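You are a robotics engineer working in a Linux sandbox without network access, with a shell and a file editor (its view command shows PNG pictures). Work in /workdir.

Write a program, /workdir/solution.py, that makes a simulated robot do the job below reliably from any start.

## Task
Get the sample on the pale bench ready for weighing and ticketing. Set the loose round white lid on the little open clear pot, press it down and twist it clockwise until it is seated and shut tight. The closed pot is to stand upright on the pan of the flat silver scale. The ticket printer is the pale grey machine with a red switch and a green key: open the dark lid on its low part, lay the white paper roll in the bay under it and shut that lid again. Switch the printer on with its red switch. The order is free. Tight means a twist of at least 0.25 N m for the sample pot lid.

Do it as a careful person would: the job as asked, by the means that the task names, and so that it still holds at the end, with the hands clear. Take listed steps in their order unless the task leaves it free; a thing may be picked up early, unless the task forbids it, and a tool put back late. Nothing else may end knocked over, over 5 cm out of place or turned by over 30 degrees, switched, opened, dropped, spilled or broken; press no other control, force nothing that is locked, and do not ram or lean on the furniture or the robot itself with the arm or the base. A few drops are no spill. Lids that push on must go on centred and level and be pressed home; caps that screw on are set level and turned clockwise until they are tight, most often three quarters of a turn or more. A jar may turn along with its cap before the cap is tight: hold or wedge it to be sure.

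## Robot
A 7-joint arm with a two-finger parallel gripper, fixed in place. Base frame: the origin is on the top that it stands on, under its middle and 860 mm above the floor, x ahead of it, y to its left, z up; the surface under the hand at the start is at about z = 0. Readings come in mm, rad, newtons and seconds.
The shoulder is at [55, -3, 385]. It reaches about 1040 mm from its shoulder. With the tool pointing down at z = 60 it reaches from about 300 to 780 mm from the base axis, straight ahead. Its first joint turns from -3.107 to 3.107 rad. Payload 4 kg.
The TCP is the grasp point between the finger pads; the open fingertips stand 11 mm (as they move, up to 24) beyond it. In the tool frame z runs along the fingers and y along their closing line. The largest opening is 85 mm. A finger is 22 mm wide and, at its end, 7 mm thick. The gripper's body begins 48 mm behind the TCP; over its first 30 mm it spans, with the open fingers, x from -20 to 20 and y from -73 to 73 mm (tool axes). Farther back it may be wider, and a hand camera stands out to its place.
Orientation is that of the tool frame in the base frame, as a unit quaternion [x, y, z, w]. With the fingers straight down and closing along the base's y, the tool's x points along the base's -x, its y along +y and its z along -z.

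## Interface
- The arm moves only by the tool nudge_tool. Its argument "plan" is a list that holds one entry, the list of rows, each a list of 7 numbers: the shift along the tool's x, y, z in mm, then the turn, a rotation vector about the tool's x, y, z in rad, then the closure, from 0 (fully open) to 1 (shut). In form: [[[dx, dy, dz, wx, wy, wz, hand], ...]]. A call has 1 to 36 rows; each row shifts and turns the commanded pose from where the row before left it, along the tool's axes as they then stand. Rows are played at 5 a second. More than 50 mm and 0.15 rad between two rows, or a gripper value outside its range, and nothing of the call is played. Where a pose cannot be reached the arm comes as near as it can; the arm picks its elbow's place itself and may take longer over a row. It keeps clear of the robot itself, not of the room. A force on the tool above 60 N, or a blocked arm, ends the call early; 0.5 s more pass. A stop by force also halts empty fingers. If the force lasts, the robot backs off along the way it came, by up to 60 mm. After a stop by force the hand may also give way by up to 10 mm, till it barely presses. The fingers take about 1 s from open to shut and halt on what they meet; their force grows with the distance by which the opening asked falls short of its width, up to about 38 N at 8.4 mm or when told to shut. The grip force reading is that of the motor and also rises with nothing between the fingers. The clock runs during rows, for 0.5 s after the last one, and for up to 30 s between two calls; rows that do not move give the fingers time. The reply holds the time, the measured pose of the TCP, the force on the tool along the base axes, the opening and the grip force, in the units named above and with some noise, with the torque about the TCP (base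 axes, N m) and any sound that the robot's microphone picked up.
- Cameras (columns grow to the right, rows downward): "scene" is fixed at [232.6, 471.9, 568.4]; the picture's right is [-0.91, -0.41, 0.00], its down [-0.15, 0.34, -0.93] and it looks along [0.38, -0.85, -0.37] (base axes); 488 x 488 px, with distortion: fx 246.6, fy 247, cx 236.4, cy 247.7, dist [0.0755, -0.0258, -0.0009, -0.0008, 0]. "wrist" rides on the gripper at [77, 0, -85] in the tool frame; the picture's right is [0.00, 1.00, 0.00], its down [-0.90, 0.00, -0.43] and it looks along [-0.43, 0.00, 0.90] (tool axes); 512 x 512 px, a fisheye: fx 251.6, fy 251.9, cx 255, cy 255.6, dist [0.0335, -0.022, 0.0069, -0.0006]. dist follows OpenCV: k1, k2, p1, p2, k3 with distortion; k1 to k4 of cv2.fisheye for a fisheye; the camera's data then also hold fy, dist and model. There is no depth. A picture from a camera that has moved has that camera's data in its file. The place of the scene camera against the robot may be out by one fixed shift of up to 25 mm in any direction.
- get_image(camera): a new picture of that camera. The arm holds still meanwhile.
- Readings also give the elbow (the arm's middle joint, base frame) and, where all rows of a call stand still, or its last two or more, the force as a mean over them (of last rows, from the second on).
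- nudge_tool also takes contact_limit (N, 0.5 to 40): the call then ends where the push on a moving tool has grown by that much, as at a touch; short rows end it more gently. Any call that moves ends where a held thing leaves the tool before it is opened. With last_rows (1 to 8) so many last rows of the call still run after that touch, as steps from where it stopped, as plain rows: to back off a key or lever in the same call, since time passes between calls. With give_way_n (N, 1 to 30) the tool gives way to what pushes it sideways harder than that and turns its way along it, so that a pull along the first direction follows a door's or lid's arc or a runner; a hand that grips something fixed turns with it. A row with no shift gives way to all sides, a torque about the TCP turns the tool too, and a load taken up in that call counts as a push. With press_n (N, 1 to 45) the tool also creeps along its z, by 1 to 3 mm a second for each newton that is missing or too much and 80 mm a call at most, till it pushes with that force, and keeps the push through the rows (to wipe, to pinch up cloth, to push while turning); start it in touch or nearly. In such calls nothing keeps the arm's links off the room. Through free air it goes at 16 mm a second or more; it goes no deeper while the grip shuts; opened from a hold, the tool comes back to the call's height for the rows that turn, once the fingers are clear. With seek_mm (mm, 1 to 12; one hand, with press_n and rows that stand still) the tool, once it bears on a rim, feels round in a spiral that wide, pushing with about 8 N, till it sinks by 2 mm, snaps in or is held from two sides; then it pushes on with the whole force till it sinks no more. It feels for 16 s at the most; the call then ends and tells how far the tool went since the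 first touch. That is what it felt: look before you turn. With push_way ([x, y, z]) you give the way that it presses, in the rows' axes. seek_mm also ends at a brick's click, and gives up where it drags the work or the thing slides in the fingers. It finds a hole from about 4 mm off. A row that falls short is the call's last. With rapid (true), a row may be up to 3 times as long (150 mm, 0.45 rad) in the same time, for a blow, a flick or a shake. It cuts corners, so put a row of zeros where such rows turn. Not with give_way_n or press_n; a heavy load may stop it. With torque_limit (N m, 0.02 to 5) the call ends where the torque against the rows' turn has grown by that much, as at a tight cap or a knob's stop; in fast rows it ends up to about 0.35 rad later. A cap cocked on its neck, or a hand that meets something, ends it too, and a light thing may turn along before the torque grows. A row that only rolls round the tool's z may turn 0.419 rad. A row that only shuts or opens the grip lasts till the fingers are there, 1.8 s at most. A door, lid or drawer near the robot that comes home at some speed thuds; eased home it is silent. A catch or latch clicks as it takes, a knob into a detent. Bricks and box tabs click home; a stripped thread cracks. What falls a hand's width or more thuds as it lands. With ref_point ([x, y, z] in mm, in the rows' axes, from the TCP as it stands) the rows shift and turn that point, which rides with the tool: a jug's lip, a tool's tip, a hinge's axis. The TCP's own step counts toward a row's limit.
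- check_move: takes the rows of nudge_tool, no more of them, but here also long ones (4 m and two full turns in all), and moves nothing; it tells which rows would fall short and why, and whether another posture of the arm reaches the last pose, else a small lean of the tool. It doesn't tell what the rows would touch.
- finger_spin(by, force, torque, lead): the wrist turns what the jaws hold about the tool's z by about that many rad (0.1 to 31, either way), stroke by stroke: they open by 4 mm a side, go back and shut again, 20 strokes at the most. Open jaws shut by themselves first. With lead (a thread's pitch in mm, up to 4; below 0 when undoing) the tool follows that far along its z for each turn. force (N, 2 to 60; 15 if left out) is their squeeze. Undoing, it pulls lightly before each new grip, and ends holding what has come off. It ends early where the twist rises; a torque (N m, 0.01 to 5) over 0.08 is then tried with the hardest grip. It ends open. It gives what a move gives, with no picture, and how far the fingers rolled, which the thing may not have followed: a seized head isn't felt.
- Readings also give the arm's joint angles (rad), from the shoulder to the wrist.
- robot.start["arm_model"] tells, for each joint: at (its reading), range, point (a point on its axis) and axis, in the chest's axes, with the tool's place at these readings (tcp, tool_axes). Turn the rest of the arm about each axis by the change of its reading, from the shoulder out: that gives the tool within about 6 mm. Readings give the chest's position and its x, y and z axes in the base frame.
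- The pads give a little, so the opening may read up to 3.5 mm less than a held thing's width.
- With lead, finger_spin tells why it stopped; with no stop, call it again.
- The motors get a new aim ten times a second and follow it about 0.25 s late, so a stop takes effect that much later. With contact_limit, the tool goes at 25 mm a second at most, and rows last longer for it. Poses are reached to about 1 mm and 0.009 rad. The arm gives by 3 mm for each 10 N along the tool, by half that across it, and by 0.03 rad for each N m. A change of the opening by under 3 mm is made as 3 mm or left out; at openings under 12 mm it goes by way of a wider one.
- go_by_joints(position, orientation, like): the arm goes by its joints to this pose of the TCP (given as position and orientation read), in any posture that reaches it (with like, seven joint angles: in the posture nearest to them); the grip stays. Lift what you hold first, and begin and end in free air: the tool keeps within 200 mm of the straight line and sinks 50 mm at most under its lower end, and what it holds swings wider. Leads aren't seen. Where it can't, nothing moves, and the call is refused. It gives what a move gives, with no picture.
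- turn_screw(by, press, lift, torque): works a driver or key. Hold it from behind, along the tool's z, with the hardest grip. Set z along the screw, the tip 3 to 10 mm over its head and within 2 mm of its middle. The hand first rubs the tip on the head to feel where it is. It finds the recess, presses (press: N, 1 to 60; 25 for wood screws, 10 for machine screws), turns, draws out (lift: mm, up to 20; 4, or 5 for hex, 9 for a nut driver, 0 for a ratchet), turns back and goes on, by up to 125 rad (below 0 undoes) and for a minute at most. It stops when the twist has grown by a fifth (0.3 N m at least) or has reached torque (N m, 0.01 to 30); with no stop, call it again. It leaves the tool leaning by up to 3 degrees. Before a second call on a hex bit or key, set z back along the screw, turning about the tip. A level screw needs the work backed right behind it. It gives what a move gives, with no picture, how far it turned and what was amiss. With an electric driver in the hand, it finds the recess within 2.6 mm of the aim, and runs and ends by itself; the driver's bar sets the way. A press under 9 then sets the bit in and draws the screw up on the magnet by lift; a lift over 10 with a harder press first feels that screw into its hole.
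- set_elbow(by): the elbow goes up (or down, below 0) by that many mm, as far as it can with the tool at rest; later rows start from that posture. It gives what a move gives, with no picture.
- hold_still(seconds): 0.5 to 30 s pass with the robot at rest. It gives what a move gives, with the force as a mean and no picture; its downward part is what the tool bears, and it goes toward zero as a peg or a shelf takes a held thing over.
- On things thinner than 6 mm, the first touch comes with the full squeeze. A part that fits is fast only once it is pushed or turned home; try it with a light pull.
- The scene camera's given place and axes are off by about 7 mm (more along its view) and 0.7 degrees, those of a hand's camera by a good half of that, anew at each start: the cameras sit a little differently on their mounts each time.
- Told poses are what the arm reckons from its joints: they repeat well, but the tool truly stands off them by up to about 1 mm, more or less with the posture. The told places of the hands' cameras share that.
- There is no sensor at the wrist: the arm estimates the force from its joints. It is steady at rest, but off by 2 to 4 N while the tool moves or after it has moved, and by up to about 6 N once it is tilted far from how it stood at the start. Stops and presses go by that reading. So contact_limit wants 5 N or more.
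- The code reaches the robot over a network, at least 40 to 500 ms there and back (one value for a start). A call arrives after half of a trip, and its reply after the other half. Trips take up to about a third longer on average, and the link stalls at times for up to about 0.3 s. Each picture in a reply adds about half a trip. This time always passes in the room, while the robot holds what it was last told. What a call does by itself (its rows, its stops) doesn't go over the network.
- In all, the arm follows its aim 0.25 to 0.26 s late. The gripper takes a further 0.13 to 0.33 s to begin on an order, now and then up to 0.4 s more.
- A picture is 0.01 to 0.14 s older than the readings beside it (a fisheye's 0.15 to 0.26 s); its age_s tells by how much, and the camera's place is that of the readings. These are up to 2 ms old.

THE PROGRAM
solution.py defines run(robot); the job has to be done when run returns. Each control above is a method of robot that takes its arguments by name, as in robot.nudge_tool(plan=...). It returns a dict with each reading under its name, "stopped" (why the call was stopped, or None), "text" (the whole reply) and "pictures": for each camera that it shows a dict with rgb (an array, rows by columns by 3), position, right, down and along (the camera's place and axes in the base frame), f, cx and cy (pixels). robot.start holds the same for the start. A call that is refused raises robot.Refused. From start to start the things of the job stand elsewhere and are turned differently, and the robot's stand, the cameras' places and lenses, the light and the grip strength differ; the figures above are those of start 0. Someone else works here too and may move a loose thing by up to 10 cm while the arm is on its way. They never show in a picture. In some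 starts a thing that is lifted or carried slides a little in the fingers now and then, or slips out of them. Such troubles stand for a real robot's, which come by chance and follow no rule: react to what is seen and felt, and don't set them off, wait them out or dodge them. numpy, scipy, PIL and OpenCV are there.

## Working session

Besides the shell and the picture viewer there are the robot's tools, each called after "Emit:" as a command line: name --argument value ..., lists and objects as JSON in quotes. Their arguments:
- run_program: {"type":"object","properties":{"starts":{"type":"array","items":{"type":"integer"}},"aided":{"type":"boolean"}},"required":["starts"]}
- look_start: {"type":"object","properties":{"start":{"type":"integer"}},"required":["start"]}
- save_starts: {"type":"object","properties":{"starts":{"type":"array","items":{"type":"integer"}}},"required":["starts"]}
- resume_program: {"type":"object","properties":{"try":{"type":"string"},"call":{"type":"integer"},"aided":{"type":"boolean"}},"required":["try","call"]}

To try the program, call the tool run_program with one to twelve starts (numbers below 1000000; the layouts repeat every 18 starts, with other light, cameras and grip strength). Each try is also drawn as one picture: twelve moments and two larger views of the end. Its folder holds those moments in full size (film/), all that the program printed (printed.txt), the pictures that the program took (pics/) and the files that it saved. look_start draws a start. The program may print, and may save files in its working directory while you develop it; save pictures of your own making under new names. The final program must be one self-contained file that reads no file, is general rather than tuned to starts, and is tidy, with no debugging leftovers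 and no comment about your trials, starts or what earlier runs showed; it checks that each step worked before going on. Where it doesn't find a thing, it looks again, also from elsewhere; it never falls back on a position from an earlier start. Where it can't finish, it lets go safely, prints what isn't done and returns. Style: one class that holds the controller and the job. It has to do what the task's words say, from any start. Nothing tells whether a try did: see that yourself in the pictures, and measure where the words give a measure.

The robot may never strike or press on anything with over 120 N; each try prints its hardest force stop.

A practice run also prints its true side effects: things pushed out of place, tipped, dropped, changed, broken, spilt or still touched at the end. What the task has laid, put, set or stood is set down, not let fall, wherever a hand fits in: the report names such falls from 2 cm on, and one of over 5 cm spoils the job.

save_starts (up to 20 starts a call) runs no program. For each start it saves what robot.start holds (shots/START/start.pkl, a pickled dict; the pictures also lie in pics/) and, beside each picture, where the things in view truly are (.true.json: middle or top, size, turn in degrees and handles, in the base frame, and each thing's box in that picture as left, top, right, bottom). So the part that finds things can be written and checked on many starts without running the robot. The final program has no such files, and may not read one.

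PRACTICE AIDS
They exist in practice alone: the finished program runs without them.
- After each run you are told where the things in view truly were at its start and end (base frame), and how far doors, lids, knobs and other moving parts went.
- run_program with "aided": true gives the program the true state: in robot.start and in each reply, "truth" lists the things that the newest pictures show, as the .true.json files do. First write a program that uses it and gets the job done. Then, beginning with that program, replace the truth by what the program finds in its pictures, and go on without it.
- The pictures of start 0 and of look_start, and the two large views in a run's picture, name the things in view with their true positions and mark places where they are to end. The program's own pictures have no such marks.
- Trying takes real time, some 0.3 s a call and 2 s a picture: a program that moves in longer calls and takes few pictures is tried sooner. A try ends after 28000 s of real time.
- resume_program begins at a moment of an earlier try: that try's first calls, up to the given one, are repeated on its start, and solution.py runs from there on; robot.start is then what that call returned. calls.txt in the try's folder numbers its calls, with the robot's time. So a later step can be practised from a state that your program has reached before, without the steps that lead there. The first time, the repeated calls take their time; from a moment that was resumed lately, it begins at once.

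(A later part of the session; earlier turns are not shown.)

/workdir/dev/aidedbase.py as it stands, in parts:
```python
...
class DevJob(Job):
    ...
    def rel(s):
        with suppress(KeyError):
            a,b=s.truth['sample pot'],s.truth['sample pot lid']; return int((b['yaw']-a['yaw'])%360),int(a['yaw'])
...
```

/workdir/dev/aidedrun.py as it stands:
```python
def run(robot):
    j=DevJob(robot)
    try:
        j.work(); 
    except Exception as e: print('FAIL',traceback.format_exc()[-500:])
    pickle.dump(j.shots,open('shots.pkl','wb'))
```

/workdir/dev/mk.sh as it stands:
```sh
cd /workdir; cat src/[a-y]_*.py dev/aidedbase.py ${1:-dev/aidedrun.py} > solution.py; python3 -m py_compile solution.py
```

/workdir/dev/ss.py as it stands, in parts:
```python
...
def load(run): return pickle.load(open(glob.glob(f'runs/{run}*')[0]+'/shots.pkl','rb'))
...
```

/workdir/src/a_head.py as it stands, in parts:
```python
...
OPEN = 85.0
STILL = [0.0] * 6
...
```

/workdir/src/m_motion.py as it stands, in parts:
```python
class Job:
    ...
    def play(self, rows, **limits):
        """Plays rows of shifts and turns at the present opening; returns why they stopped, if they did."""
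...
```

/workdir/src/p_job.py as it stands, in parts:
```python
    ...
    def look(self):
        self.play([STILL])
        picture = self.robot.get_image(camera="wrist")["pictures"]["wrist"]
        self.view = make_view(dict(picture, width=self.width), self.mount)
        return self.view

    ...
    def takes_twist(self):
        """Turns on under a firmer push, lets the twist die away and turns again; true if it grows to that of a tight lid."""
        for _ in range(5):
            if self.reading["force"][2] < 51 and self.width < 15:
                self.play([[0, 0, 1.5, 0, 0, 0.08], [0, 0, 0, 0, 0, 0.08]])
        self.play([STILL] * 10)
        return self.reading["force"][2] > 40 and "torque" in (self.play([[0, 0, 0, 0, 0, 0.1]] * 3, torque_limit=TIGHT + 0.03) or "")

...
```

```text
truly, at the end (base frame, mm): sample pot middle [361.0, -259.0, 38.0], turned -13.0 degrees; check scale pan top [360.0, -258.0, 18.0], turned 180.0 degrees; ticket roll lid middle [681.0, -439.0, 110.0], turned to -0.0 degrees (shut 0.0, open 105.0); sample pot lid middle [361.0, -259.0, 55.0], turned -172.0 degrees; check scale tare button middle [305.0, -154.0, 19.0], slid to -0.0 (shut 0.0, open 2.0); check scale middle [360.0, -240.0, 9.0], turned 180.0 degrees; slate blue tester bottle pump middle [260.0, -487.0, 194.0], slid to -0.0 (shut 0.0, open 8.0); rubber stamp middle [550.0, -300.0, 39.0], turned -170.0 degrees; return slip card middle [580.0, -175.0, 0.0], turned -176.0 degrees; copper brown shampoo bottle pump middle [132.0, -497.0, 206.0], slid to -0.0 (shut 0.0, open 8.0); slate blue tester bottle middle [260.0, -490.0, 88.0], turned 180.0 degrees; hair oil box flap middle [-65.0, -188.0, 152.0], turned to -0.0 degrees (shut 0.0, open 160.0); ink pad middle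 [430.0, -470.0, 8.0], turned 180.0 degrees
truly, parts that move: ticket roll lid turns from 0 (shut) to 105 (open) degrees: -0 at the start, -0 to 105 on the way, -0 at the end; slate blue tester bottle pump slides from 0 (shut) to 8 (open) mm: -0 at the start, -0 to -0 on the way, -0 at the end; green print key slides from 0 (shut) to 4 (open) mm: -0 at the start, -0 to -0 on the way, -0 at the end; copper brown shampoo bottle pump slides from 0 (shut) to 8 (open) mm: -0 at the start, -0 to -0 on the way, -0 at the end; check scale tare button slides from 0 (shut) to 2 (open) mm: -0 at the start, -0 to -0 on the way, -0 at the end; hair oil box flap turns from 0 (shut) to 160 (open) degrees: -0 at the start, -0 to -0 on the way, -0 at the end; sage green hair oil box flap turns from 0 (shut) to 160 (open) degrees: -0 at the start, -0 to -0 on the way, -0 at the end; plum shampoo box flap turns from 0 (shut) to 160 (open) degrees: -0 at the start, -0 to -0 on the way, -0 at the end
The job is done.

start 219: the program ran to its end; ended at 344 s after 203 calls; force stops 0; side effects: none; picture: runs/056_start219/film.png
truly, at the start (base frame, mm): sample pot middle [275.0, 137.0, 20.0], turned 178.0 degrees; check scale pan top [410.0, -258.0, 18.0], turned 180.0 degrees; ticket roll lid middle [731.0, -439.0, 110.0], turned to -0.0 degrees (shut 0.0, open 105.0); ticket roll middle [783.0, -33.0, 26.0], turned 55.0 degrees; ticket station power switch middle [763.0, -364.0, 72.0], turned to -8.0 degrees (shut -8.0, open 8.0)
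truly, at the end (base frame, mm): sample pot middle [410.0, -258.0, 38.0], turned 75.0 degrees; check scale pan top [410.0, -258.0, 18.0], turned -180.0 degrees; ticket roll lid middle [731.0, -439.0, 110.0], turned to -0.0 degrees (shut 0.0, open 105.0); ticket roll bay top [733.0, -447.0, 35.0], turned -180.0 degrees; ticket station power switch middle [763.0, -364.0, 72.0], turned to 8.0 degrees (shut -8.0, open 8.0); sample pot lid middle [410.0, -258.0, 55.0], turned -171.0 degrees; slate blue tester bottle pump middle [310.0, -487.0, 194.0], slid to -0.0 (shut 0.0, open 8.0); check scale middle [410.0, -240.0, 9.0], turned -180.0 degrees; rubber stamp middle [600.0, -300.0, 39.0], turned -170.0 degrees; check scale tare button middle [355.0, -154.0, 19.0], slid to -0.0 (shut 0.0, open 2.0); slate blue tester bottle middle [310.0, -490.0, 88.0], turned -180.0 degrees; ink pad middle [480.0, -470.0, 8.0], turned -180.0 degrees; green print key middle [708.0, -365.0, 73.0], slid to -0.0 (shut 0.0, open 4.0); return slip card middle [630.0, -175.0, 0.0], turned -176.0 degrees; copper brown shampoo bottle pump middle [182.0, -496.0, 206.0], slid to -0.0 (shut 0.0, open 8.0); price ticket station plug middle [590.0, -558.0, 85.0], turned 180.0 degrees
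truly, parts that move: ticket roll lid turns from 0 (shut) to 105 (open) degrees: -0 at the start, -0 to 103.8 on the way, -0 at the end; ticket station power switch turns from -8 (shut) to 8 (open) degrees: -8 at the start, -8 to 8 on the way, 8 at the end; check scale tare button slides from 0 (shut) to 2 (open) mm: -0 at the start, -0 to -0 on the way, -0 at the end; slate blue tester bottle pump slides from 0 (shut) to 8 (open) mm: -0 at the start, -0 to -0 on the way, -0 at the end; copper brown shampoo bottle pump slides from 0 (shut) to 8 (open) mm: -0 at the start, -0 to -0 on the way, -0 at the end; green print key slides from 0 (shut) to 4 (open) mm: -0 at the start, -0 to -0 on the way, -0 at the end; sage green hair oil box flap turns from 0 (shut) to 160 (open) degrees: -0 at the start, -0 to -0 on the way, -0 at the end; sage green hair oil box flap turns from 0 (shut) to 160 (open) degrees: -0 at the start, -0 to -0 on the way, -0 at the end
The job is done.

start 220: the program ran to its end; ended at 471 s after 243 calls; force stops 0; side effects: none; picture: runs/056_start220/film.png
truly, at the start (base frame, mm): sample pot middle [346.0, 10.0, 20.0], turned -87.0 degrees; check scale pan top [360.0, -258.0, 18.0], turned 180.0 degrees; ticket roll lid middle [681.0, -439.0, 110.0], turned to -0.0 degrees (shut 0.0, open 105.0); ticket roll middle [618.0, 111.0, 26.0], turned -103.0 degrees; ticket station power switch middle [713.0, -364.0, 72.0], turned to -8.0 degrees (shut -8.0, open 8.0); slate blue tester bottle pump middle [260.0, -487.0, 194.0], slid to -0.0 (shut 0.0, open 8.0); white price ticket middle [250.0, -700.0, 457.0], turned 180.0 degrees; copper brown shampoo bottle pump middle [132.0, -497.0, 206.0], slid to -0.0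 (shut 0.0, open 8.0); slate blue tester bottle middle [260.0, -490.0, 88.0], turned 180.0 degrees; white scalp cream tube middle [290.0, -740.0, 559.0], turned -179.0 degrees; price ticket station plug middle [540.0, -558.0, 85.0], turned 180.0 degrees; white scalp cream tube middle [215.0, -740.0, 559.0], turned -30.0 degrees; rubber stamp middle [550.0, -300.0, 39.0], turned -170.0 degrees; ink pad middle [430.0, -470.0, 8.0], turned 180.0 degrees; green print key middle [658.0, -365.0, 73.0], slid to -0.0 (shut 0.0, open 4.0); check scale middle [360.0, -240.0, 9.0], turned 180.0 degrees
truly, at the end (base frame, mm): sample pot middle [361.0, -259.0, 38.0], turned 160.0 degrees; check scale pan top [360.0, -258.0, 18.0], turned 180.0 degrees; ticket roll lid middle [681.0, -439.0, 110.0], turned to -0.0 degrees (shut 0.0, open 105.0); ticket station power switch middle [713.0, -364.0, 72.0], turned to 8.0 degrees (shut -8.0, open 8.0); sample pot lid middle [361.0, -259.0, 55.0], turned 167.0 degrees; slate blue tester bottle pump middle [260.0, -487.0, 194.0], slid to -0.0 (shut 0.0, open 8.0); check scale middle [360.0, -240.0, 9.0], turned 180.0 degrees; check scale tare button middle [305.0, -154.0, 19.0], slid to -0.0 (shut 0.0, open 2.0); rubber stamp middle [550.0, -300.0, 39.0], turned -170.0 degrees; copper brown shampoo bottle pump middle [132.0, -497.0, 206.0], slid to -0.0 (shut 0.0, open 8.0); slate blue tester bottle middle [260.0, -490.0, 88.0], turned 180.0 degrees; ink pad middle [430.0, -470.0, 8.0], turned 180.0 degrees; return slip card middle [580.0, -175.0, 0.0], turned -176.0 degrees; copper brown shampoo bottle middle [130.0, -500.0, 93.0], turned 180.0 degrees; green print key middle [658.0, -366.0, 73.0], slid to -0.0 (shut 0.0, open 4.0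); price ticket station plug middle [540.0, -558.0, 85.0], turned 180.0 degrees
truly, parts that move: ticket roll lid turns from 0 (shut) to 105 (open) degrees: -0 at the start, -0 to 103.9 on the way, -0 at the end; ticket station power switch turns from -8 (shut) to 8 (open) degrees: -8 at the start, -8 to 8 on the way, 8 at the end; slate blue tester bottle pump slides from 0 (shut) to 8 (open) mm: -0 at the start, -0 to -0 on the way, -0 at the end; copper brown shampoo bottle pump slides from 0 (shut) to 8 (open) mm: -0 at the start, -0 to -0 on the way, -0 at the end; green print key slides from 0 (shut) to 4 (open) mm: -0 at the start, -0 to -0 on the way, -0 at the end; plum shampoo box flap turns from 0 (shut) to 160 (open) degrees: -0 at the start, -0 to -0 on the way, -0 at the end; sage green hair oil box flap turns from 0 (shut) to 160 (open) degrees: -0 at the start, -0 to -0 on the way, -0 at the end; hair oil box flap turns from 0 (shut) to 160 (open) degrees: -0 at the start, -0 to -0 on the way, -0 at the end
Setback: the roll slipped out of the fingers.
Setback: the fingers missed the pot.
The job is done.

start 221: the program ran to its end; ended at 313 s after 185 calls; force stops 0; side effects: none; picture: runs/056_start221/film.png
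truly, at the start (base frame, mm): sample pot middle [421.0, -77.0, 20.0], turned -110.0 degrees; check scale pan top [410.0, -258.0, 18.0], turned 180.0 degrees; ticket roll lid middle [731.0, -439.0, 110.0], turned to -0.0 degrees (shut 0.0, open 105.0); ticket roll middle [893.0, -10.0, 26.0], turned -74.0 degrees; ticket station power switch middle [763.0, -364.0, 72.0], turned to -8.0 degrees (shut -8.0, open 8.0)
truly, at the end (base frame, mm): sample pot middle [411.0, -257.0, 38.0], turned 145.0 degrees; check scale pan top [410.0, -258.0, 18.0], turned 180.0 degrees; ticket roll lid middle [731.0, -439.0, 110.0], turned to -0.0 degrees (shut 0.0, open 105.0); ticket station power switch middle [763.0, -365.0, 72.0], turned to 8.0 degrees (shut -8.0, open 8.0); sample pot lid middle [411.0, -257.0, 55.0], turned 168.0 degrees; slate blue tester bottle pump middle [310.0, -487.0, 194.0], slid to -0.0 (shut 0.0, open 8.0); check scale middle [410.0, -240.0, 9.0], turned 180.0 degrees; check scale tare button middle [355.0, -154.0, 19.0], slid to -0.0 (shut 0.0, open 2.0); copper brown shampoo bottle pump middle [182.0, -497.0, 206.0], slid to -0.0 (shut 0.0, open 8.0); rubber stamp middle [600.0, -300.0, 39.0], turned -170.0 degrees; slate blue tester bottle middle [310.0, -490.0, 88.0], turned 180.0 degrees; ink pad middle [480.0, -470.0, 8.0], turned 180.0 degrees; return slip card middle [630.0, -175.0, 0.0], turned -176.0 degrees; copper brown shampoo bottle middle [180.0, -500.0, 93.0], turned 180.0 degrees; green print key middle [708.0, -366.0, 73.0], slid to -0.0 (shut 0.0, open 4.0); sage green hair oil box flap middle [70.0, -478.0, 152.0], turned to -0.0 degrees (shut 0.0, open 160.0)
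truly, parts that move: ticket roll lid turns from 0 (shut) to 105 (open) degrees: -0 at the start, -0 to 103.8 on the way, -0 at the end; ticket station power switch turns from -8 (shut) to 8 (open) degrees: -8 at the start, -8 to 8 on the way, 8 at the end; check scale tare button slides from 0 (shut) to 2 (open) mm: -0 at the start, -0 to -0 on the way, -0 at the end; slate blue tester bottle pump slides from 0 (shut) to 8 (open) mm: -0 at the start, -0 to -0 on the way, -0 at the end; copper brown shampoo bottle pump slides from 0 (shut) to 8 (open) mm: -0 at the start, -0 to -0 on the way, -0 at the end; green print key slides from 0 (shut) to 4 (open) mm: -0 at the start, -0 to -0 on the way, -0 at the end; sage green hair oil box flap turns from 0 (shut) to 160 (open) degrees: -0 at the start, -0 to -0 on the way, -0 at the end; sage green hair oil box flap turns from 0 (shut) to 160 (open) degrees: -0 at the start, -0 to -0 on the way, -0 at the end
The job is done.

start 222: the program ran to its end; ended at 423 s after 190 calls; force stops 0; side effects: none; picture: runs/056_start222/film.png
truly, at the start (base frame, mm): sample pot middle [403.0, -67.0, 20.0], turned -116.0 degrees; check scale pan top [360.0, -258.0, 18.0], turned 180.0 degrees; ticket roll lid middle [681.0, -439.0, 110.0], turned to -0.0 degrees (shut 0.0, open 105.0); ticket roll middle [737.0, 87.0, 26.0], turned 117.0 degrees; ticket station power switch middle [713.0, -364.0, 72.0], turned to -8.0 degrees (shut -8.0, open 8.0); slate blue tester bottle pump middle [260.0, -487.0, 194.0], slid to -0.0 (shut 0.0, open 8.0); white price ticket middle [250.0, -700.0, 457.0], turned 180.0 degrees; copper brown shampoo bottle pump middle [132.0, -497.0, 206.0], slid to -0.0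 (shut 0.0, open 8.0); slate blue tester bottle middle [260.0, -490.0, 88.0], turned 180.0 degrees; price ticket station plug middle [540.0, -558.0, 85.0], turned 180.0 degrees; white scalp cream tube middle [290.0, -740.0, 559.0], turned -179.0 degrees; rubber stamp middle [550.0, -300.0, 39.0], turned -170.0 degrees; ink pad middle [430.0, -470.0, 8.0], turned 180.0 degrees; green print key middle [658.0, -365.0, 73.0], slid to -0.0 (shut 0.0, open 4.0); check scale middle [360.0, -240.0, 9.0], turned 180.0 degrees; white scalp cream tube middle [215.0, -740.0, 559.0], turned -30.0 degrees
truly, at the end (base frame, mm): sample pot middle [360.0, -258.0, 38.0], turned 171.0 degrees; check scale pan top [360.0, -258.0, 18.0], turned 180.0 degrees; ticket roll lid middle [681.0, -439.0, 110.0], turned to -0.0 degrees (shut 0.0, open 105.0); ticket station power switch middle [713.0, -364.0, 72.0], turned to 8.0 degrees (shut -8.0, open 8.0); sample pot lid middle [360.0, -258.0, 55.0], turned -157.0 degrees; slate blue tester bottle pump middle [260.0, -487.0, 194.0], slid to -0.0 (shut 0.0, open 8.0); check scale middle [360.0, -240.0, 9.0], turned 180.0 degrees; check scale tare button middle [305.0, -154.0, 19.0], slid to -0.0 (shut 0.0, open 2.0); rubber stamp middle [550.0, -300.0, 39.0], turned -170.0 degrees; copper brown shampoo bottle pump middle [132.0, -497.0, 206.0], slid to -0.0 (shut 0.0, open 8.0); slate blue tester bottle middle [260.0, -490.0, 88.0], turned 180.0 degrees; ink pad middle [430.0, -470.0, 8.0], turned 180.0 degrees; return slip card middle [580.0, -175.0, 0.0], turned -176.0 degrees; copper brown shampoo bottle middle [130.0, -500.0, 93.0], turned 180.0 degrees; green print key middle [658.0, -365.0, 73.0], slid to -0.0 (shut 0.0, open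 4.0); sage green hair oil box flap middle [20.0, -478.0, 152.0], turned to -0.0 degrees (shut 0.0, open 160.0)
truly, parts that move: ticket roll lid turns from 0 (shut) to 105 (open) degrees: -0 at the start, -0 to 103.4 on the way, -0 at the end; ticket station power switch turns from -8 (shut) to 8 (open) degrees: -8 at the start, -8 to 8 on the way, 8 at the end; slate blue tester bottle pump slides from 0 (shut) to 8 (open) mm: -0 at the start, -0 to -0 on the way, -0 at the end; copper brown shampoo bottle pump slides from 0 (shut) to 8 (open) mm: -0 at the start, -0 to -0 on the way, -0 at the end; green print key slides from 0 (shut) to 4 (open) mm: -0 at the start, -0 to -0 on the way, -0 at the end; plum shampoo box flap turns from 0 (shut) to 160 (open) degrees: -0 at the start, -0 to -0 on the way, -0 at the end; sage green hair oil box flap turns from 0 (shut) to 160 (open) degrees: -0 at the start, -0 to -0 on the way, -0 at the end; coral body wash bottle pump slides from 0 (shut) to 8 (open) mm: -0 at the start, -0 to -0 on the way, -0 at the end
The job is done.

start 223: the program ran to its end; ended at 354 s after 202 calls; force stops 0; side effects: none; picture: runs/056_start223/film.png
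truly, at the start (base frame, mm): sample pot middle [277.0, 140.0, 20.0], turned -86.0 degrees; check scale pan top [360.0, -258.0, 18.0], turned 180.0 degrees; ticket roll lid middle [681.0, -439.0, 110.0], turned to -0.0 degrees (shut 0.0, open 105.0); ticket roll middle [683.0, -23.0, 26.0], turned 53.0 degrees; ticket station power switch middle [713.0, -364.0, 72.0], turned to -8.0 degrees (shut -8.0, open 8.0); slate blue tester bottle pump middle [260.0, -487.0, 194.0], slid to -0.0 (shut 0.0, open 8.0); copper brown shampoo bottle pump middle [132.0, -496.0, 206.0], slid to -0.0 (shut 0.0, open 8.0); white price ticket middle [250.0, -700.0, 457.0], turned -180.0 degrees; sage green hair oil box flap middle [20.0, -478.0, 152.0], turned to -0.0 degrees (shut 0.0, open 160.0); slate blue tester bottle middle [260.0, -490.0, 88.0], turned -180.0 degrees; hair oil box flap middle [-65.0, -188.0, 152.0], turned to -0.0 degrees (shut 0.0, open 160.0)
truly, at the end (base frame, mm): sample pot middle [359.0, -256.0, 38.0], turned 172.0 degrees; check scale pan top [360.0, -258.0, 18.0], turned -180.0 degrees; ticket roll lid middle [681.0, -439.0, 110.0], turned to -0.0 degrees (shut 0.0, open 105.0); ticket station power switch middle [713.0, -364.0, 72.0], turned to 8.0 degrees (shut -8.0, open 8.0); sample pot lid middle [359.0, -256.0, 55.0], turned -172.0 degrees; slate blue tester bottle pump middle [260.0, -487.0, 194.0], slid to -0.0 (shut 0.0, open 8.0); check scale middle [360.0, -240.0, 9.0], turned -180.0 degrees; check scale tare button middle [305.0, -154.0, 19.0], slid to -0.0 (shut 0.0, open 2.0); rubber stamp middle [550.0, -300.0, 39.0], turned -170.0 degrees; copper brown shampoo bottle pump middle [132.0, -496.0, 206.0], slid to -0.0 (shut 0.0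, open 8.0); slate blue tester bottle middle [260.0, -490.0, 88.0], turned -180.0 degrees; ink pad middle [430.0, -470.0, 8.0], turned -180.0 degrees; return slip card middle [580.0, -175.0, 0.0], turned -176.0 degrees; copper brown shampoo bottle middle [130.0, -500.0, 93.0], turned 180.0 degrees; green print key middle [658.0, -365.0, 73.0], slid to -0.0 (shut 0.0, open 4.0); price ticket station plug middle [540.0, -558.0, 85.0], turned 180.0 degrees
truly, parts that move: ticket roll lid turns from 0 (shut) to 105 (open) degrees: -0 at the start, -0 to 102.8 on the way, -0 at the end; ticket station power switch turns from -8 (shut) to 8 (open) degrees: -8 at the start, -8 to 8 on the way, 8 at the end; slate blue tester bottle pump slides from 0 (shut) to 8 (open) mm: -0 at the start, -0 to -0 on the way, -0 at the end; copper brown shampoo bottle pump slides from 0 (shut) to 8 (open) mm: -0 at the start, -0 to -0 on the way, -0 at the end; sage green hair oil box flap turns from 0 (shut) to 160 (open) degrees: -0 at the start, -0 to -0 on the way, -0 at the end; hair oil box flap turns from 0 (shut) to 160 (open) degrees: -0 at the start, -0 to -0 on the way, -0 at the end; sage green hair oil box flap turns from 0 (shut) to 160 (open) degrees: -0 at the start, -0 to -0 on the way, -0 at the end; sage green hair oil box flap turns from 0 (shut) to 160 (open) degrees: -0 at the start, -0 to -0 on the way, -0 at the end
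The job is done.
```

```bash
cd /workdir; cp solution.py dev/final_v2.py; for r in runs/0[2-4]*_start*; do s=${r##*start}; grep -q "turned" $r/printed.txt && echo "$((s%18)) $r $(grep -o 'turned [-0-9.]* ([0-9]*' $r/printed.txt | tr '\n' ' ') $(grep '^tight\|; tight' $r/printed.txt | grep -o '([0-9]*,' | tr '\n' ' ')"; done | sort -n | cut -c1-100 | tail -48; awk 'NR>=140 {printf "%d:%.1f%s ", $1, $2-p, ($4=="get_image"?"*":"")} {p=$2}' runs/056_start213/calls.txt
```

```text
0 runs/035_start36 turned -3.5 (259  (249, (249, 
0 runs/042_start108 turned -3.3 (259  (248, (244, 
1 runs/021_start19  (40, (39, 
1 runs/035_start37 turned -4.0 (47  (42, (42, (41, (41, (41, (42, 
2 runs/032_start20 turned -3.6 (208  (200, (199, 
3 runs/021_start21  (115, (114, 
3 runs/035_start39 turned -3.5 (126  (118, (119, 
4 runs/034_start22 turned -3.1 (23  (15, (15, 
5 runs/021_start23  (24, (23, 
5 runs/035_start41 turned -3.5 (35  (25, (26, 
6 runs/034_start24 turned -3.4 (43  (31, (31, 
6 runs/040_start24 turned -7.0 (41  (32, (32, 
7 runs/032_start25 turned -3.4 (28  (19, (18, 
8 runs/021_start26  (222, (221, 
8 runs/028_start26 turned -4.6 (230  (221, (217, 
8 runs/040_start44 turned -3.3 (229  (219, (219, 
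9 runs/032_start27 turned -4.2 (145  (135, (135, 
10 runs/034_start28 turned -3.2 (209  (201, (200, 
11 runs/040_start47 turned -3.6 (142  (134, (133, 
11 runs/042_start101 turned -3.6 (142  (133, (130, 
12 runs/020_start12  (340, (340, (339, 
12 runs/028_start30 turned -3.3 (343  (336, (336, 
12 runs/042_start102 turned -3.6 (344  (334, (335, (334, 
12 runs/046_start102 turned -3.3 (344  (334, (331, 
13 runs/020_start13  (239, (240, (238, 
13 runs/040_start49 turned -3.4 (247  (237, (237, 
13 runs/042_start103 turned -3.5 (248  (239, (234, 
14 runs/020_start14  (302, (298, (298, 
14 runs/040_start50 turned -3.1 (306  (297, (297, 
14 runs/042_start104 turned -3.2 (307  (299, (295, 
14 runs/046_start104 turned -3.2 (303  (295, (290, 
15 runs/034_start33 turned -3.2 (158  (149, (147, 
15 runs/035_start33 turned -3.1 (157  (149, (149, 
15 runs/042_start105 turned -3.2 (150  (141, (139, 
16 runs/040_start52 turned -3.6 (312  (301, (302, 
16 runs/042_start106 turned -3.2 (311  (302, (298, 
17 runs/032_start35 turned -3.3 (263  (254, (253, 
17 runs/042_start107 turned -3.3 (263  (253, (251, 
140:0.7 141:0.8 142:0.8 143:1.8 144:0.8 145:0.0* 146:0.8 147:0.8 148:2.4 149:0.8 150:0.1* 151:1.6 152:8.3 153:2.8 154:1.1 155:0.8 156:0.9 157:1.9 158:6.4 159:0.8 160:0.7 161:0.1* 162:1.8 163:0.7 164:0.8 165:0.8 166:1.9 167:3.1 168:1.0 169:1.0 170:2.5 171:1.0 172:1.6 173:0.8 174:2.7 175:0.8 176:0.7 177:0.1* 178:2.8 179:0.8 180:0.7 181:0.1* 182:1.1 183:3.0 184:1.9 185:0.9 186:4.4 187:0.8 188:2.3 189:2.1 190:1.1 191:2.2 192:0.8 193:0.7 194:0.1* 195:1.8 
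```

```bash
cd /workdir; cat > dev/e11.py <<'E'
def run(robot):
    j=DevJob(robot); j.opening=7.0; j.look(); r0=j.rel(); p0=j.position.copy()
    j.play([STILL] * 4 + [[0, 0, 0, 0, 0, 0.15]] * 8, press_n=45.0); f=j.reading['force'][2]; j.look(); r1=j.rel()
    ok=any(j.takes_twist() for _ in range(2)); j.look(); print('before',r0,'45N',f,r1,'end',j.rel(),ok,j.width)
    for lim in (0.31,0.34,0.37,0.40):
        j.play([STILL]*4,press_n=45.0)
        for _ in range(5):
            if j.reading['force'][2]<51: j.play([[0,0,1.5,0,0,0]])
        j.play([STILL]*6); f=j.reading['force'][2]
        print(lim,f,'torque' in (j.play([[0,0,0,0,0,0.1]]*3,torque_limit=lim) or ''),end='; ')
    j.play([[0, 0, -15, 0, 0, 0]] * 3); j.opening=OPEN; j.look(); print(j.rel())
E
sh dev/mk.sh dev/e11.py; awk 'NR>=215 {printf "%d:%.1f%s ", $1, $2-p, ($4=="get_image"?"*":"")} {p=$2}' runs/056_start218/calls.txt
```

```text
215:8.5 216:2.9 217:1.1 218:0.8 219:0.9 220:2.0 221:6.5 222:0.8 223:0.9 224:0.2* 225:1.5 226:0.9 227:0.8 228:0.2* 229:2.3 230:0.9 231:0.8 232:0.9 233:2.4 234:3.3 235:1.1 236:1.0 237:1.1 238:2.6 239:0.9 240:1.3 241:1.0 242:2.4 243:0.8 244:0.9 245:0.1* 246:2.8 247:0.9 248:0.9 249:0.2* 250:1.7 251:3.0 252:2.3 253:0.8 254:4.3 255:0.9 256:0.8 257:2.3 258:2.0 259:1.3 260:2.3 261:0.8 262:0.9 263:0.2* 264:1.4 265:0.9 266:0.9 267:0.1* 268:2.0 269:0.9 270:0.9 271:0.1* 272:1.9 
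```

Emit:
resume_program --try "056_start213" --call 166 --aided true

```text
start 213: the program ran to its end; ended at 332 s after 39 calls; force stops 0; side effects: none; picture: runs/057_start213/film.png
truly, at the start (base frame, mm): sample pot middle [386.0, 118.0, 20.0], turned 160.0 degrees; check scale pan top [360.0, -258.0, 18.0], turned 180.0 degrees; ticket roll lid middle [681.0, -439.0, 110.0], turned to -0.0 degrees (shut 0.0, open 105.0); ticket roll middle [914.0, -16.0, 26.0], turned -84.0 degrees; slate blue tester bottle pump middle [260.0, -487.0, 194.0], slid to -0.0 (shut 0.0, open 8.0); rubber stamp middle [550.0, -300.0, 39.0], turned -170.0 degrees; green print key middle [658.0, -365.0, 73.0], slid to -0.0 (shut 0.0, open 4.0); check scale middle [360.0, -240.0, 9.0], turned 180.0 degrees; price ticket station plug middle [540.0, -558.0, 85.0], turned 180.0 degrees; return slip card middle [580.0, -175.0, 0.0], turned -176.0 degrees; check scale tare button middle [305.0, -154.0, 19.0], slid to -0.0 (shut 0.0, open 2.0); ink pad middle [430.0, -470.0, 8.0], turned 180.0 degrees; slate blue tester bottle middle [260.0, -490.0, 88.0], turned 180.0 degrees; copper brown shampoo bottle pump middle [132.0, -497.0, 206.0], slid to -0.0 (shut 0.0, open 8.0)
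truly, at the end (base frame, mm): sample pot middle [402.0, 123.0, 20.0], turned 34.0 degrees; check scale pan top [360.0, -258.0, 18.0], turned 180.0 degrees; ticket roll lid middle [681.0, -439.0, 110.0], turned to -0.0 degrees (shut 0.0, open 105.0); sample pot lid middle [402.0, 123.0, 37.0], turned -179.0 degrees; check scale tare button middle [305.0, -154.0, 19.0], slid to -0.0 (shut 0.0, open 2.0); return slip card middle [580.0, -175.0, 0.0], turned -176.0 degrees; check scale middle [360.0, -240.0, 9.0], turned 180.0 degrees
truly, parts that move: ticket roll lid turns from 0 (shut) to 105 (open) degrees: -0 at the start, -0 to 103.9 on the way, -0 at the end; slate blue tester bottle pump slides from 0 (shut) to 8 (open) mm: -0 at the start, -0 to -0 on the way, -0 at the end; green print key slides from 0 (shut) to 4 (open) mm: -0 at the start, -0 to -0 on the way, -0 at the end; check scale tare button slides from 0 (shut) to 2 (open) mm: -0 at the start, -0 to -0 on the way, -0 at the end; copper brown shampoo bottle pump slides from 0 (shut) to 8 (open) mm: -0 at the start, -0 to -0 on the way, -0 at the end; sage green hair oil box flap turns from 0 (shut) to 160 (open) degrees: -0 at the start, -0 to -0 on the way, -0 at the end; hair oil box flap turns from 0 (shut) to 160 (open) degrees: -0 at the start, -0 to -0 on the way, -0 at the end; spray bottle trigger turns from 0 (shut) to 20 (open) degrees: -0 at the start, -0 to -0 on the way, -0 at the end
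before (158, 132) 45N 43.4 (148, 80) end (147, 63) True 0.0
0.31 51.0 True; 0.34 54.4 True; 0.37 52.1 True; STOP ['<module>', '_run_code'] stopped in row 1: the held thing left the tool; the commanded pose is  [408. 122.  67.] 12.0
0.4 21.4 False; (147, 34)
```

Emit:
resume_program --try "056_start218" --call 233 --aided true

```text
start 218: the program ran to its end; ended at 443 s after 36 calls; force stops 0; side effects: none; picture: runs/058_start218/film.png
truly, at the start (base frame, mm): sample pot middle [381.0, 85.0, 20.0], turned 97.0 degrees; check scale pan top [360.0, -258.0, 18.0], turned 180.0 degrees; ticket roll lid middle [681.0, -439.0, 110.0], turned to -0.0 degrees (shut 0.0, open 105.0); ticket roll middle [679.0, -1.0, 26.0], turned -174.0 degrees; slate blue tester bottle pump middle [260.0, -487.0, 194.0], slid to -0.0 (shut 0.0, open 8.0); rubber stamp middle [550.0, -300.0, 39.0], turned -170.0 degrees; green print key middle [658.0, -365.0, 73.0], slid to -0.0 (shut 0.0, open 4.0); check scale middle [360.0, -240.0, 9.0], turned 180.0 degrees; price ticket station plug middle [540.0, -558.0, 85.0], turned 180.0 degrees; slate blue tester bottle middle [260.0, -490.0, 88.0], turned 180.0 degrees; copper brown shampoo bottle pump middle [132.0, -497.0, 206.0], slid to -0.0 (shut 0.0, open 8.0); ink pad middle [430.0, -470.0, 8.0], turned 180.0 degrees; check scale tare button middle [305.0, -154.0, 19.0], slid to -0.0 (shut 0.0, open 2.0); return slip card middle [580.0, -175.0, 0.0], turned -176.0 degrees; white price ticket middle [250.0, -700.0, 457.0], turned 180.0 degrees
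truly, at the end (base frame, mm): sample pot middle [392.0, 87.0, 20.0], turned -54.0 degrees; check scale pan top [360.0, -258.0, 18.0], turned 180.0 degrees; ticket roll lid middle [681.0, -439.0, 110.0], turned to -0.0 degrees (shut 0.0, open 105.0); sample pot lid middle [392.0, 87.0, 37.0], turned 147.0 degrees; check scale tare button middle [305.0, -154.0, 19.0], slid to -0.0 (shut 0.0, open 2.0); return slip card middle [580.0, -175.0, 0.0], turned -176.0 degrees; check scale middle [360.0, -240.0, 9.0], turned 180.0 degrees; rubber stamp middle [550.0, -300.0, 39.0], turned -170.0 degrees
truly, parts that move: ticket roll lid turns from 0 (shut) to 105 (open) degrees: -0 at the start, -0 to 105 on the way, -0 at the end; slate blue tester bottle pump slides from 0 (shut) to 8 (open) mm: -0 at the start, -0 to -0 on the way, -0 at the end; green print key slides from 0 (shut) to 4 (open) mm: -0 at the start, -0 to -0 on the way, -0 at the end; copper brown shampoo bottle pump slides from 0 (shut) to 8 (open) mm: -0 at the start, -0 to -0 on the way, -0 at the end; check scale tare button slides from 0 (shut) to 2 (open) mm: -0 at the start, -0 to -0 on the way, -0 at the end; hair oil box flap turns from 0 (shut) to 160 (open) degrees: -0 at the start, -0 to -0 on the way, -0 at the end; hair mask flip lid turns from 0 (shut) to 150 (open) degrees: -0 at the start, -0 to -0 on the way, -0 at the end; ticket station power switch turns from -8 (shut) to 8 (open) degrees: 8 at the start, 8 to 8 on the way, 8 at the end
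before (214, 71) 45N 46.0 (203, 14) end (202, -6) True 6.5
0.31 50.8 True; 0.34 54.9 True; 0.37 53.0 False; 0.4 51.2 False; (201, -54)
```

```bash
cd /workdir; cat > dev/ends.py <<'E'
import sys,glob,re,cv2,numpy as np
# per try: the look after laying the roll, the last look at the printer, the last look at the scale
def pics(r): return sorted(glob.glob(r+'/pics/*_wrist.png'))
import json
rows=[]
for r in sorted(glob.glob('runs/'+sys.argv[1]+'*')):
    P=pics(r); J=[json.load(open(p[:-4]+'.json')) for p in P]
    print(r,len(P)); 
E
ls runs/056_start218/pics | grep wrist.png | tr '\n' ' '; cat runs/056_start218/pics/263_wrist.json
```

```text
000_wrist.png 005_wrist.png 010_wrist.png 014_wrist.png 019_wrist.png 025_wrist.png 031_wrist.png 036_wrist.png 041_wrist.png 046_wrist.png 051_wrist.png 057_wrist.png 062_wrist.png 070_wrist.png 076_wrist.png 080_wrist.png 086_wrist.png 092_wrist.png 098_wrist.png 112_wrist.png 121_wrist.png 125_wrist.png 131_wrist.png 135_wrist.png 140_wrist.png 145_wrist.png 149_wrist.png 155_wrist.png 160_wrist.png 170_wrist.png 180_wrist.png 197_wrist.png 202_wrist.png 217_wrist.png 222_wrist.png 228_wrist.png 233_wrist.png 237_wrist.png 241_wrist.png 248_wrist.png 260_wrist.png 264_wrist.png 282_wrist.png 287_wrist.png 302_wrist.png 306_wrist.png 310_wrist.png cat: runs/056_start218/pics/263_wrist.json: No such file or directory
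```

```bash
cd /workdir; cat runs/056_start218/pics/302_wrist.json; cat > dev/ends.py <<'E'
import sys,glob,json,cv2,numpy as np
# per try: the look after laying the roll, the last look at the printer, the last look at the scale
tiles=[]
for r in sorted(sum((glob.glob('runs/'+a+'*') for a in sys.argv[1:]),[])):
    P=sorted(glob.glob(r+'/pics/*_wrist.png')); J=[json.load(open(p[:-4]+'.json')) for p in P]
    pos=np.array([j['position'] for j in J]); al=np.array([j['along'] for j in J])
    # the printer station is the camera place that recurs most
    d=np.linalg.norm(pos[:,None]-pos[None],axis=2)<14; k=d.sum(1).argmax(); I=np.flatnonzero(d[k])
    ims=[cv2.imread(P[i]) for i in (I[-4],I[-1],len(P)-1)]
    t=np.hstack([cv2.resize(im[40:330,110:400],(190,190),interpolation=cv2.INTER_AREA) for im in ims])
    cv2.putText(t,r.split('start')[1],(2,14),0,0.55,(0,0,255),2); tiles.append(t)
if len(tiles)%2: tiles.append(tiles[0]*0)
cv2.imwrite('dev/s.png',np.vstack([np.hstack(tiles[i:i+2]) for i in range(0,len(tiles),2)]))
E
python3 dev/ends.py 056
```

```text
{"position": [404.7, -277.8, 274.5], "right": [-0.6273, -0.7788, 0.0019], "down": [-0.7021, 0.5667, 0.4313], "along": [-0.337, 0.2692, -0.9022], "f": 251.6, "cx": 255.0, "cy": 255.6, "fy": 251.9, "dist": [0.0335, -0.022, 0.0069, -0.0006], "model": "fisheye", "age_s": 0.179}
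```

View /workdir/dev/s.png

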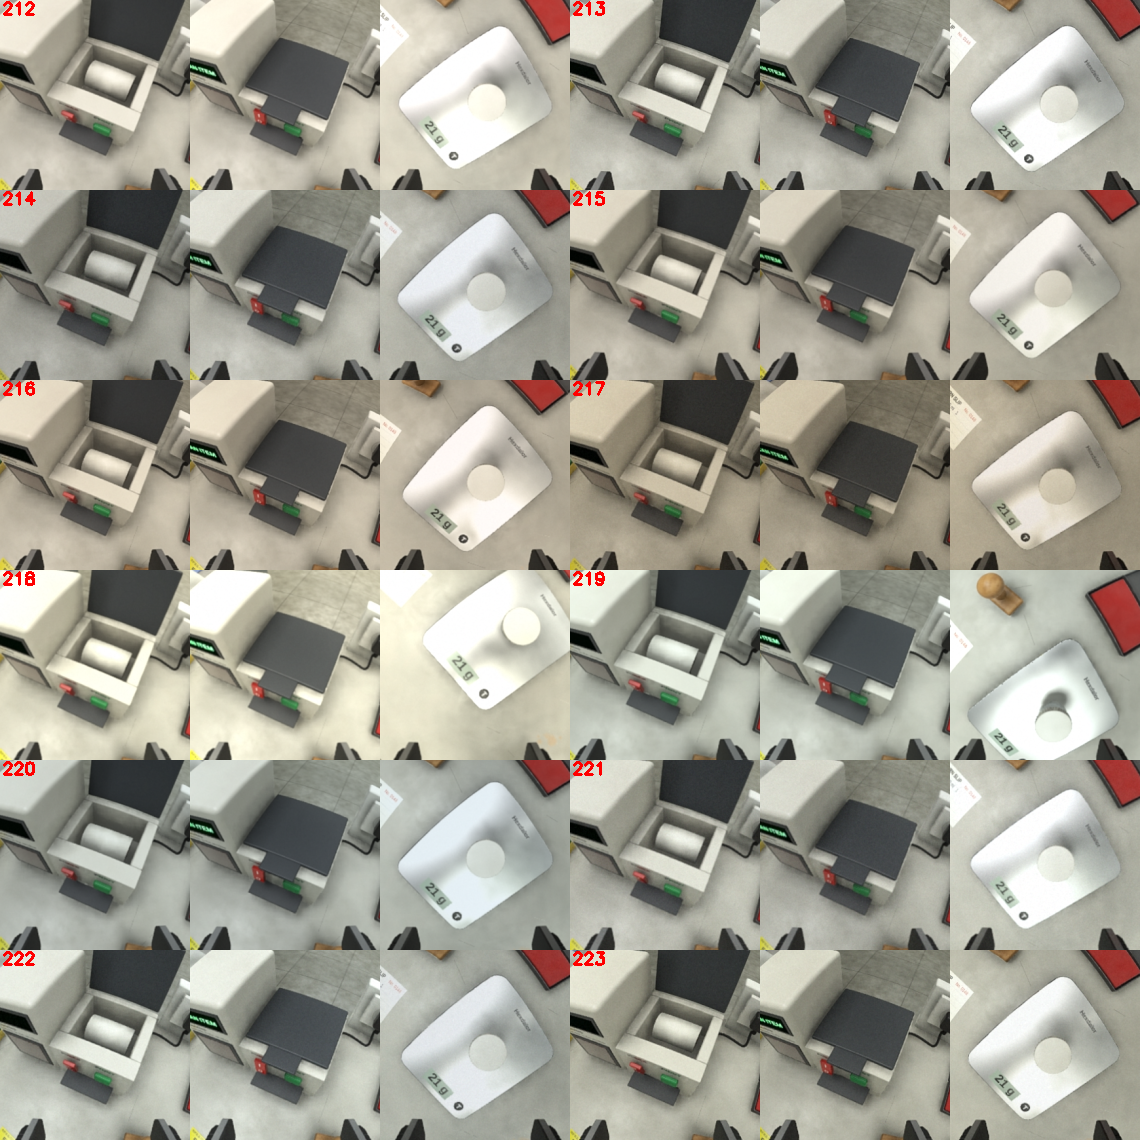

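```bash
cd /workdir; python3 - <<'E'
import glob,cv2,json,numpy as np
P=sorted(glob.glob('runs/056_start218/pics/*_wrist.png'))[1:]
T=[]
for p in P:
    im=cv2.resize(cv2.imread(p),(160,160),interpolation=cv2.INTER_AREA); cv2.putText(im,p.split('/')[-1][:3],(2,14),0,0.5,(0,0,255),1); T.append(im)
while len(T)%8: T.append(T[0]*0)
cv2.imwrite('dev/s.png',np.vstack([np.hstack(T[i:i+8]) for i in range(0,len(T),8)]))
E
```

```text
(no output)
```

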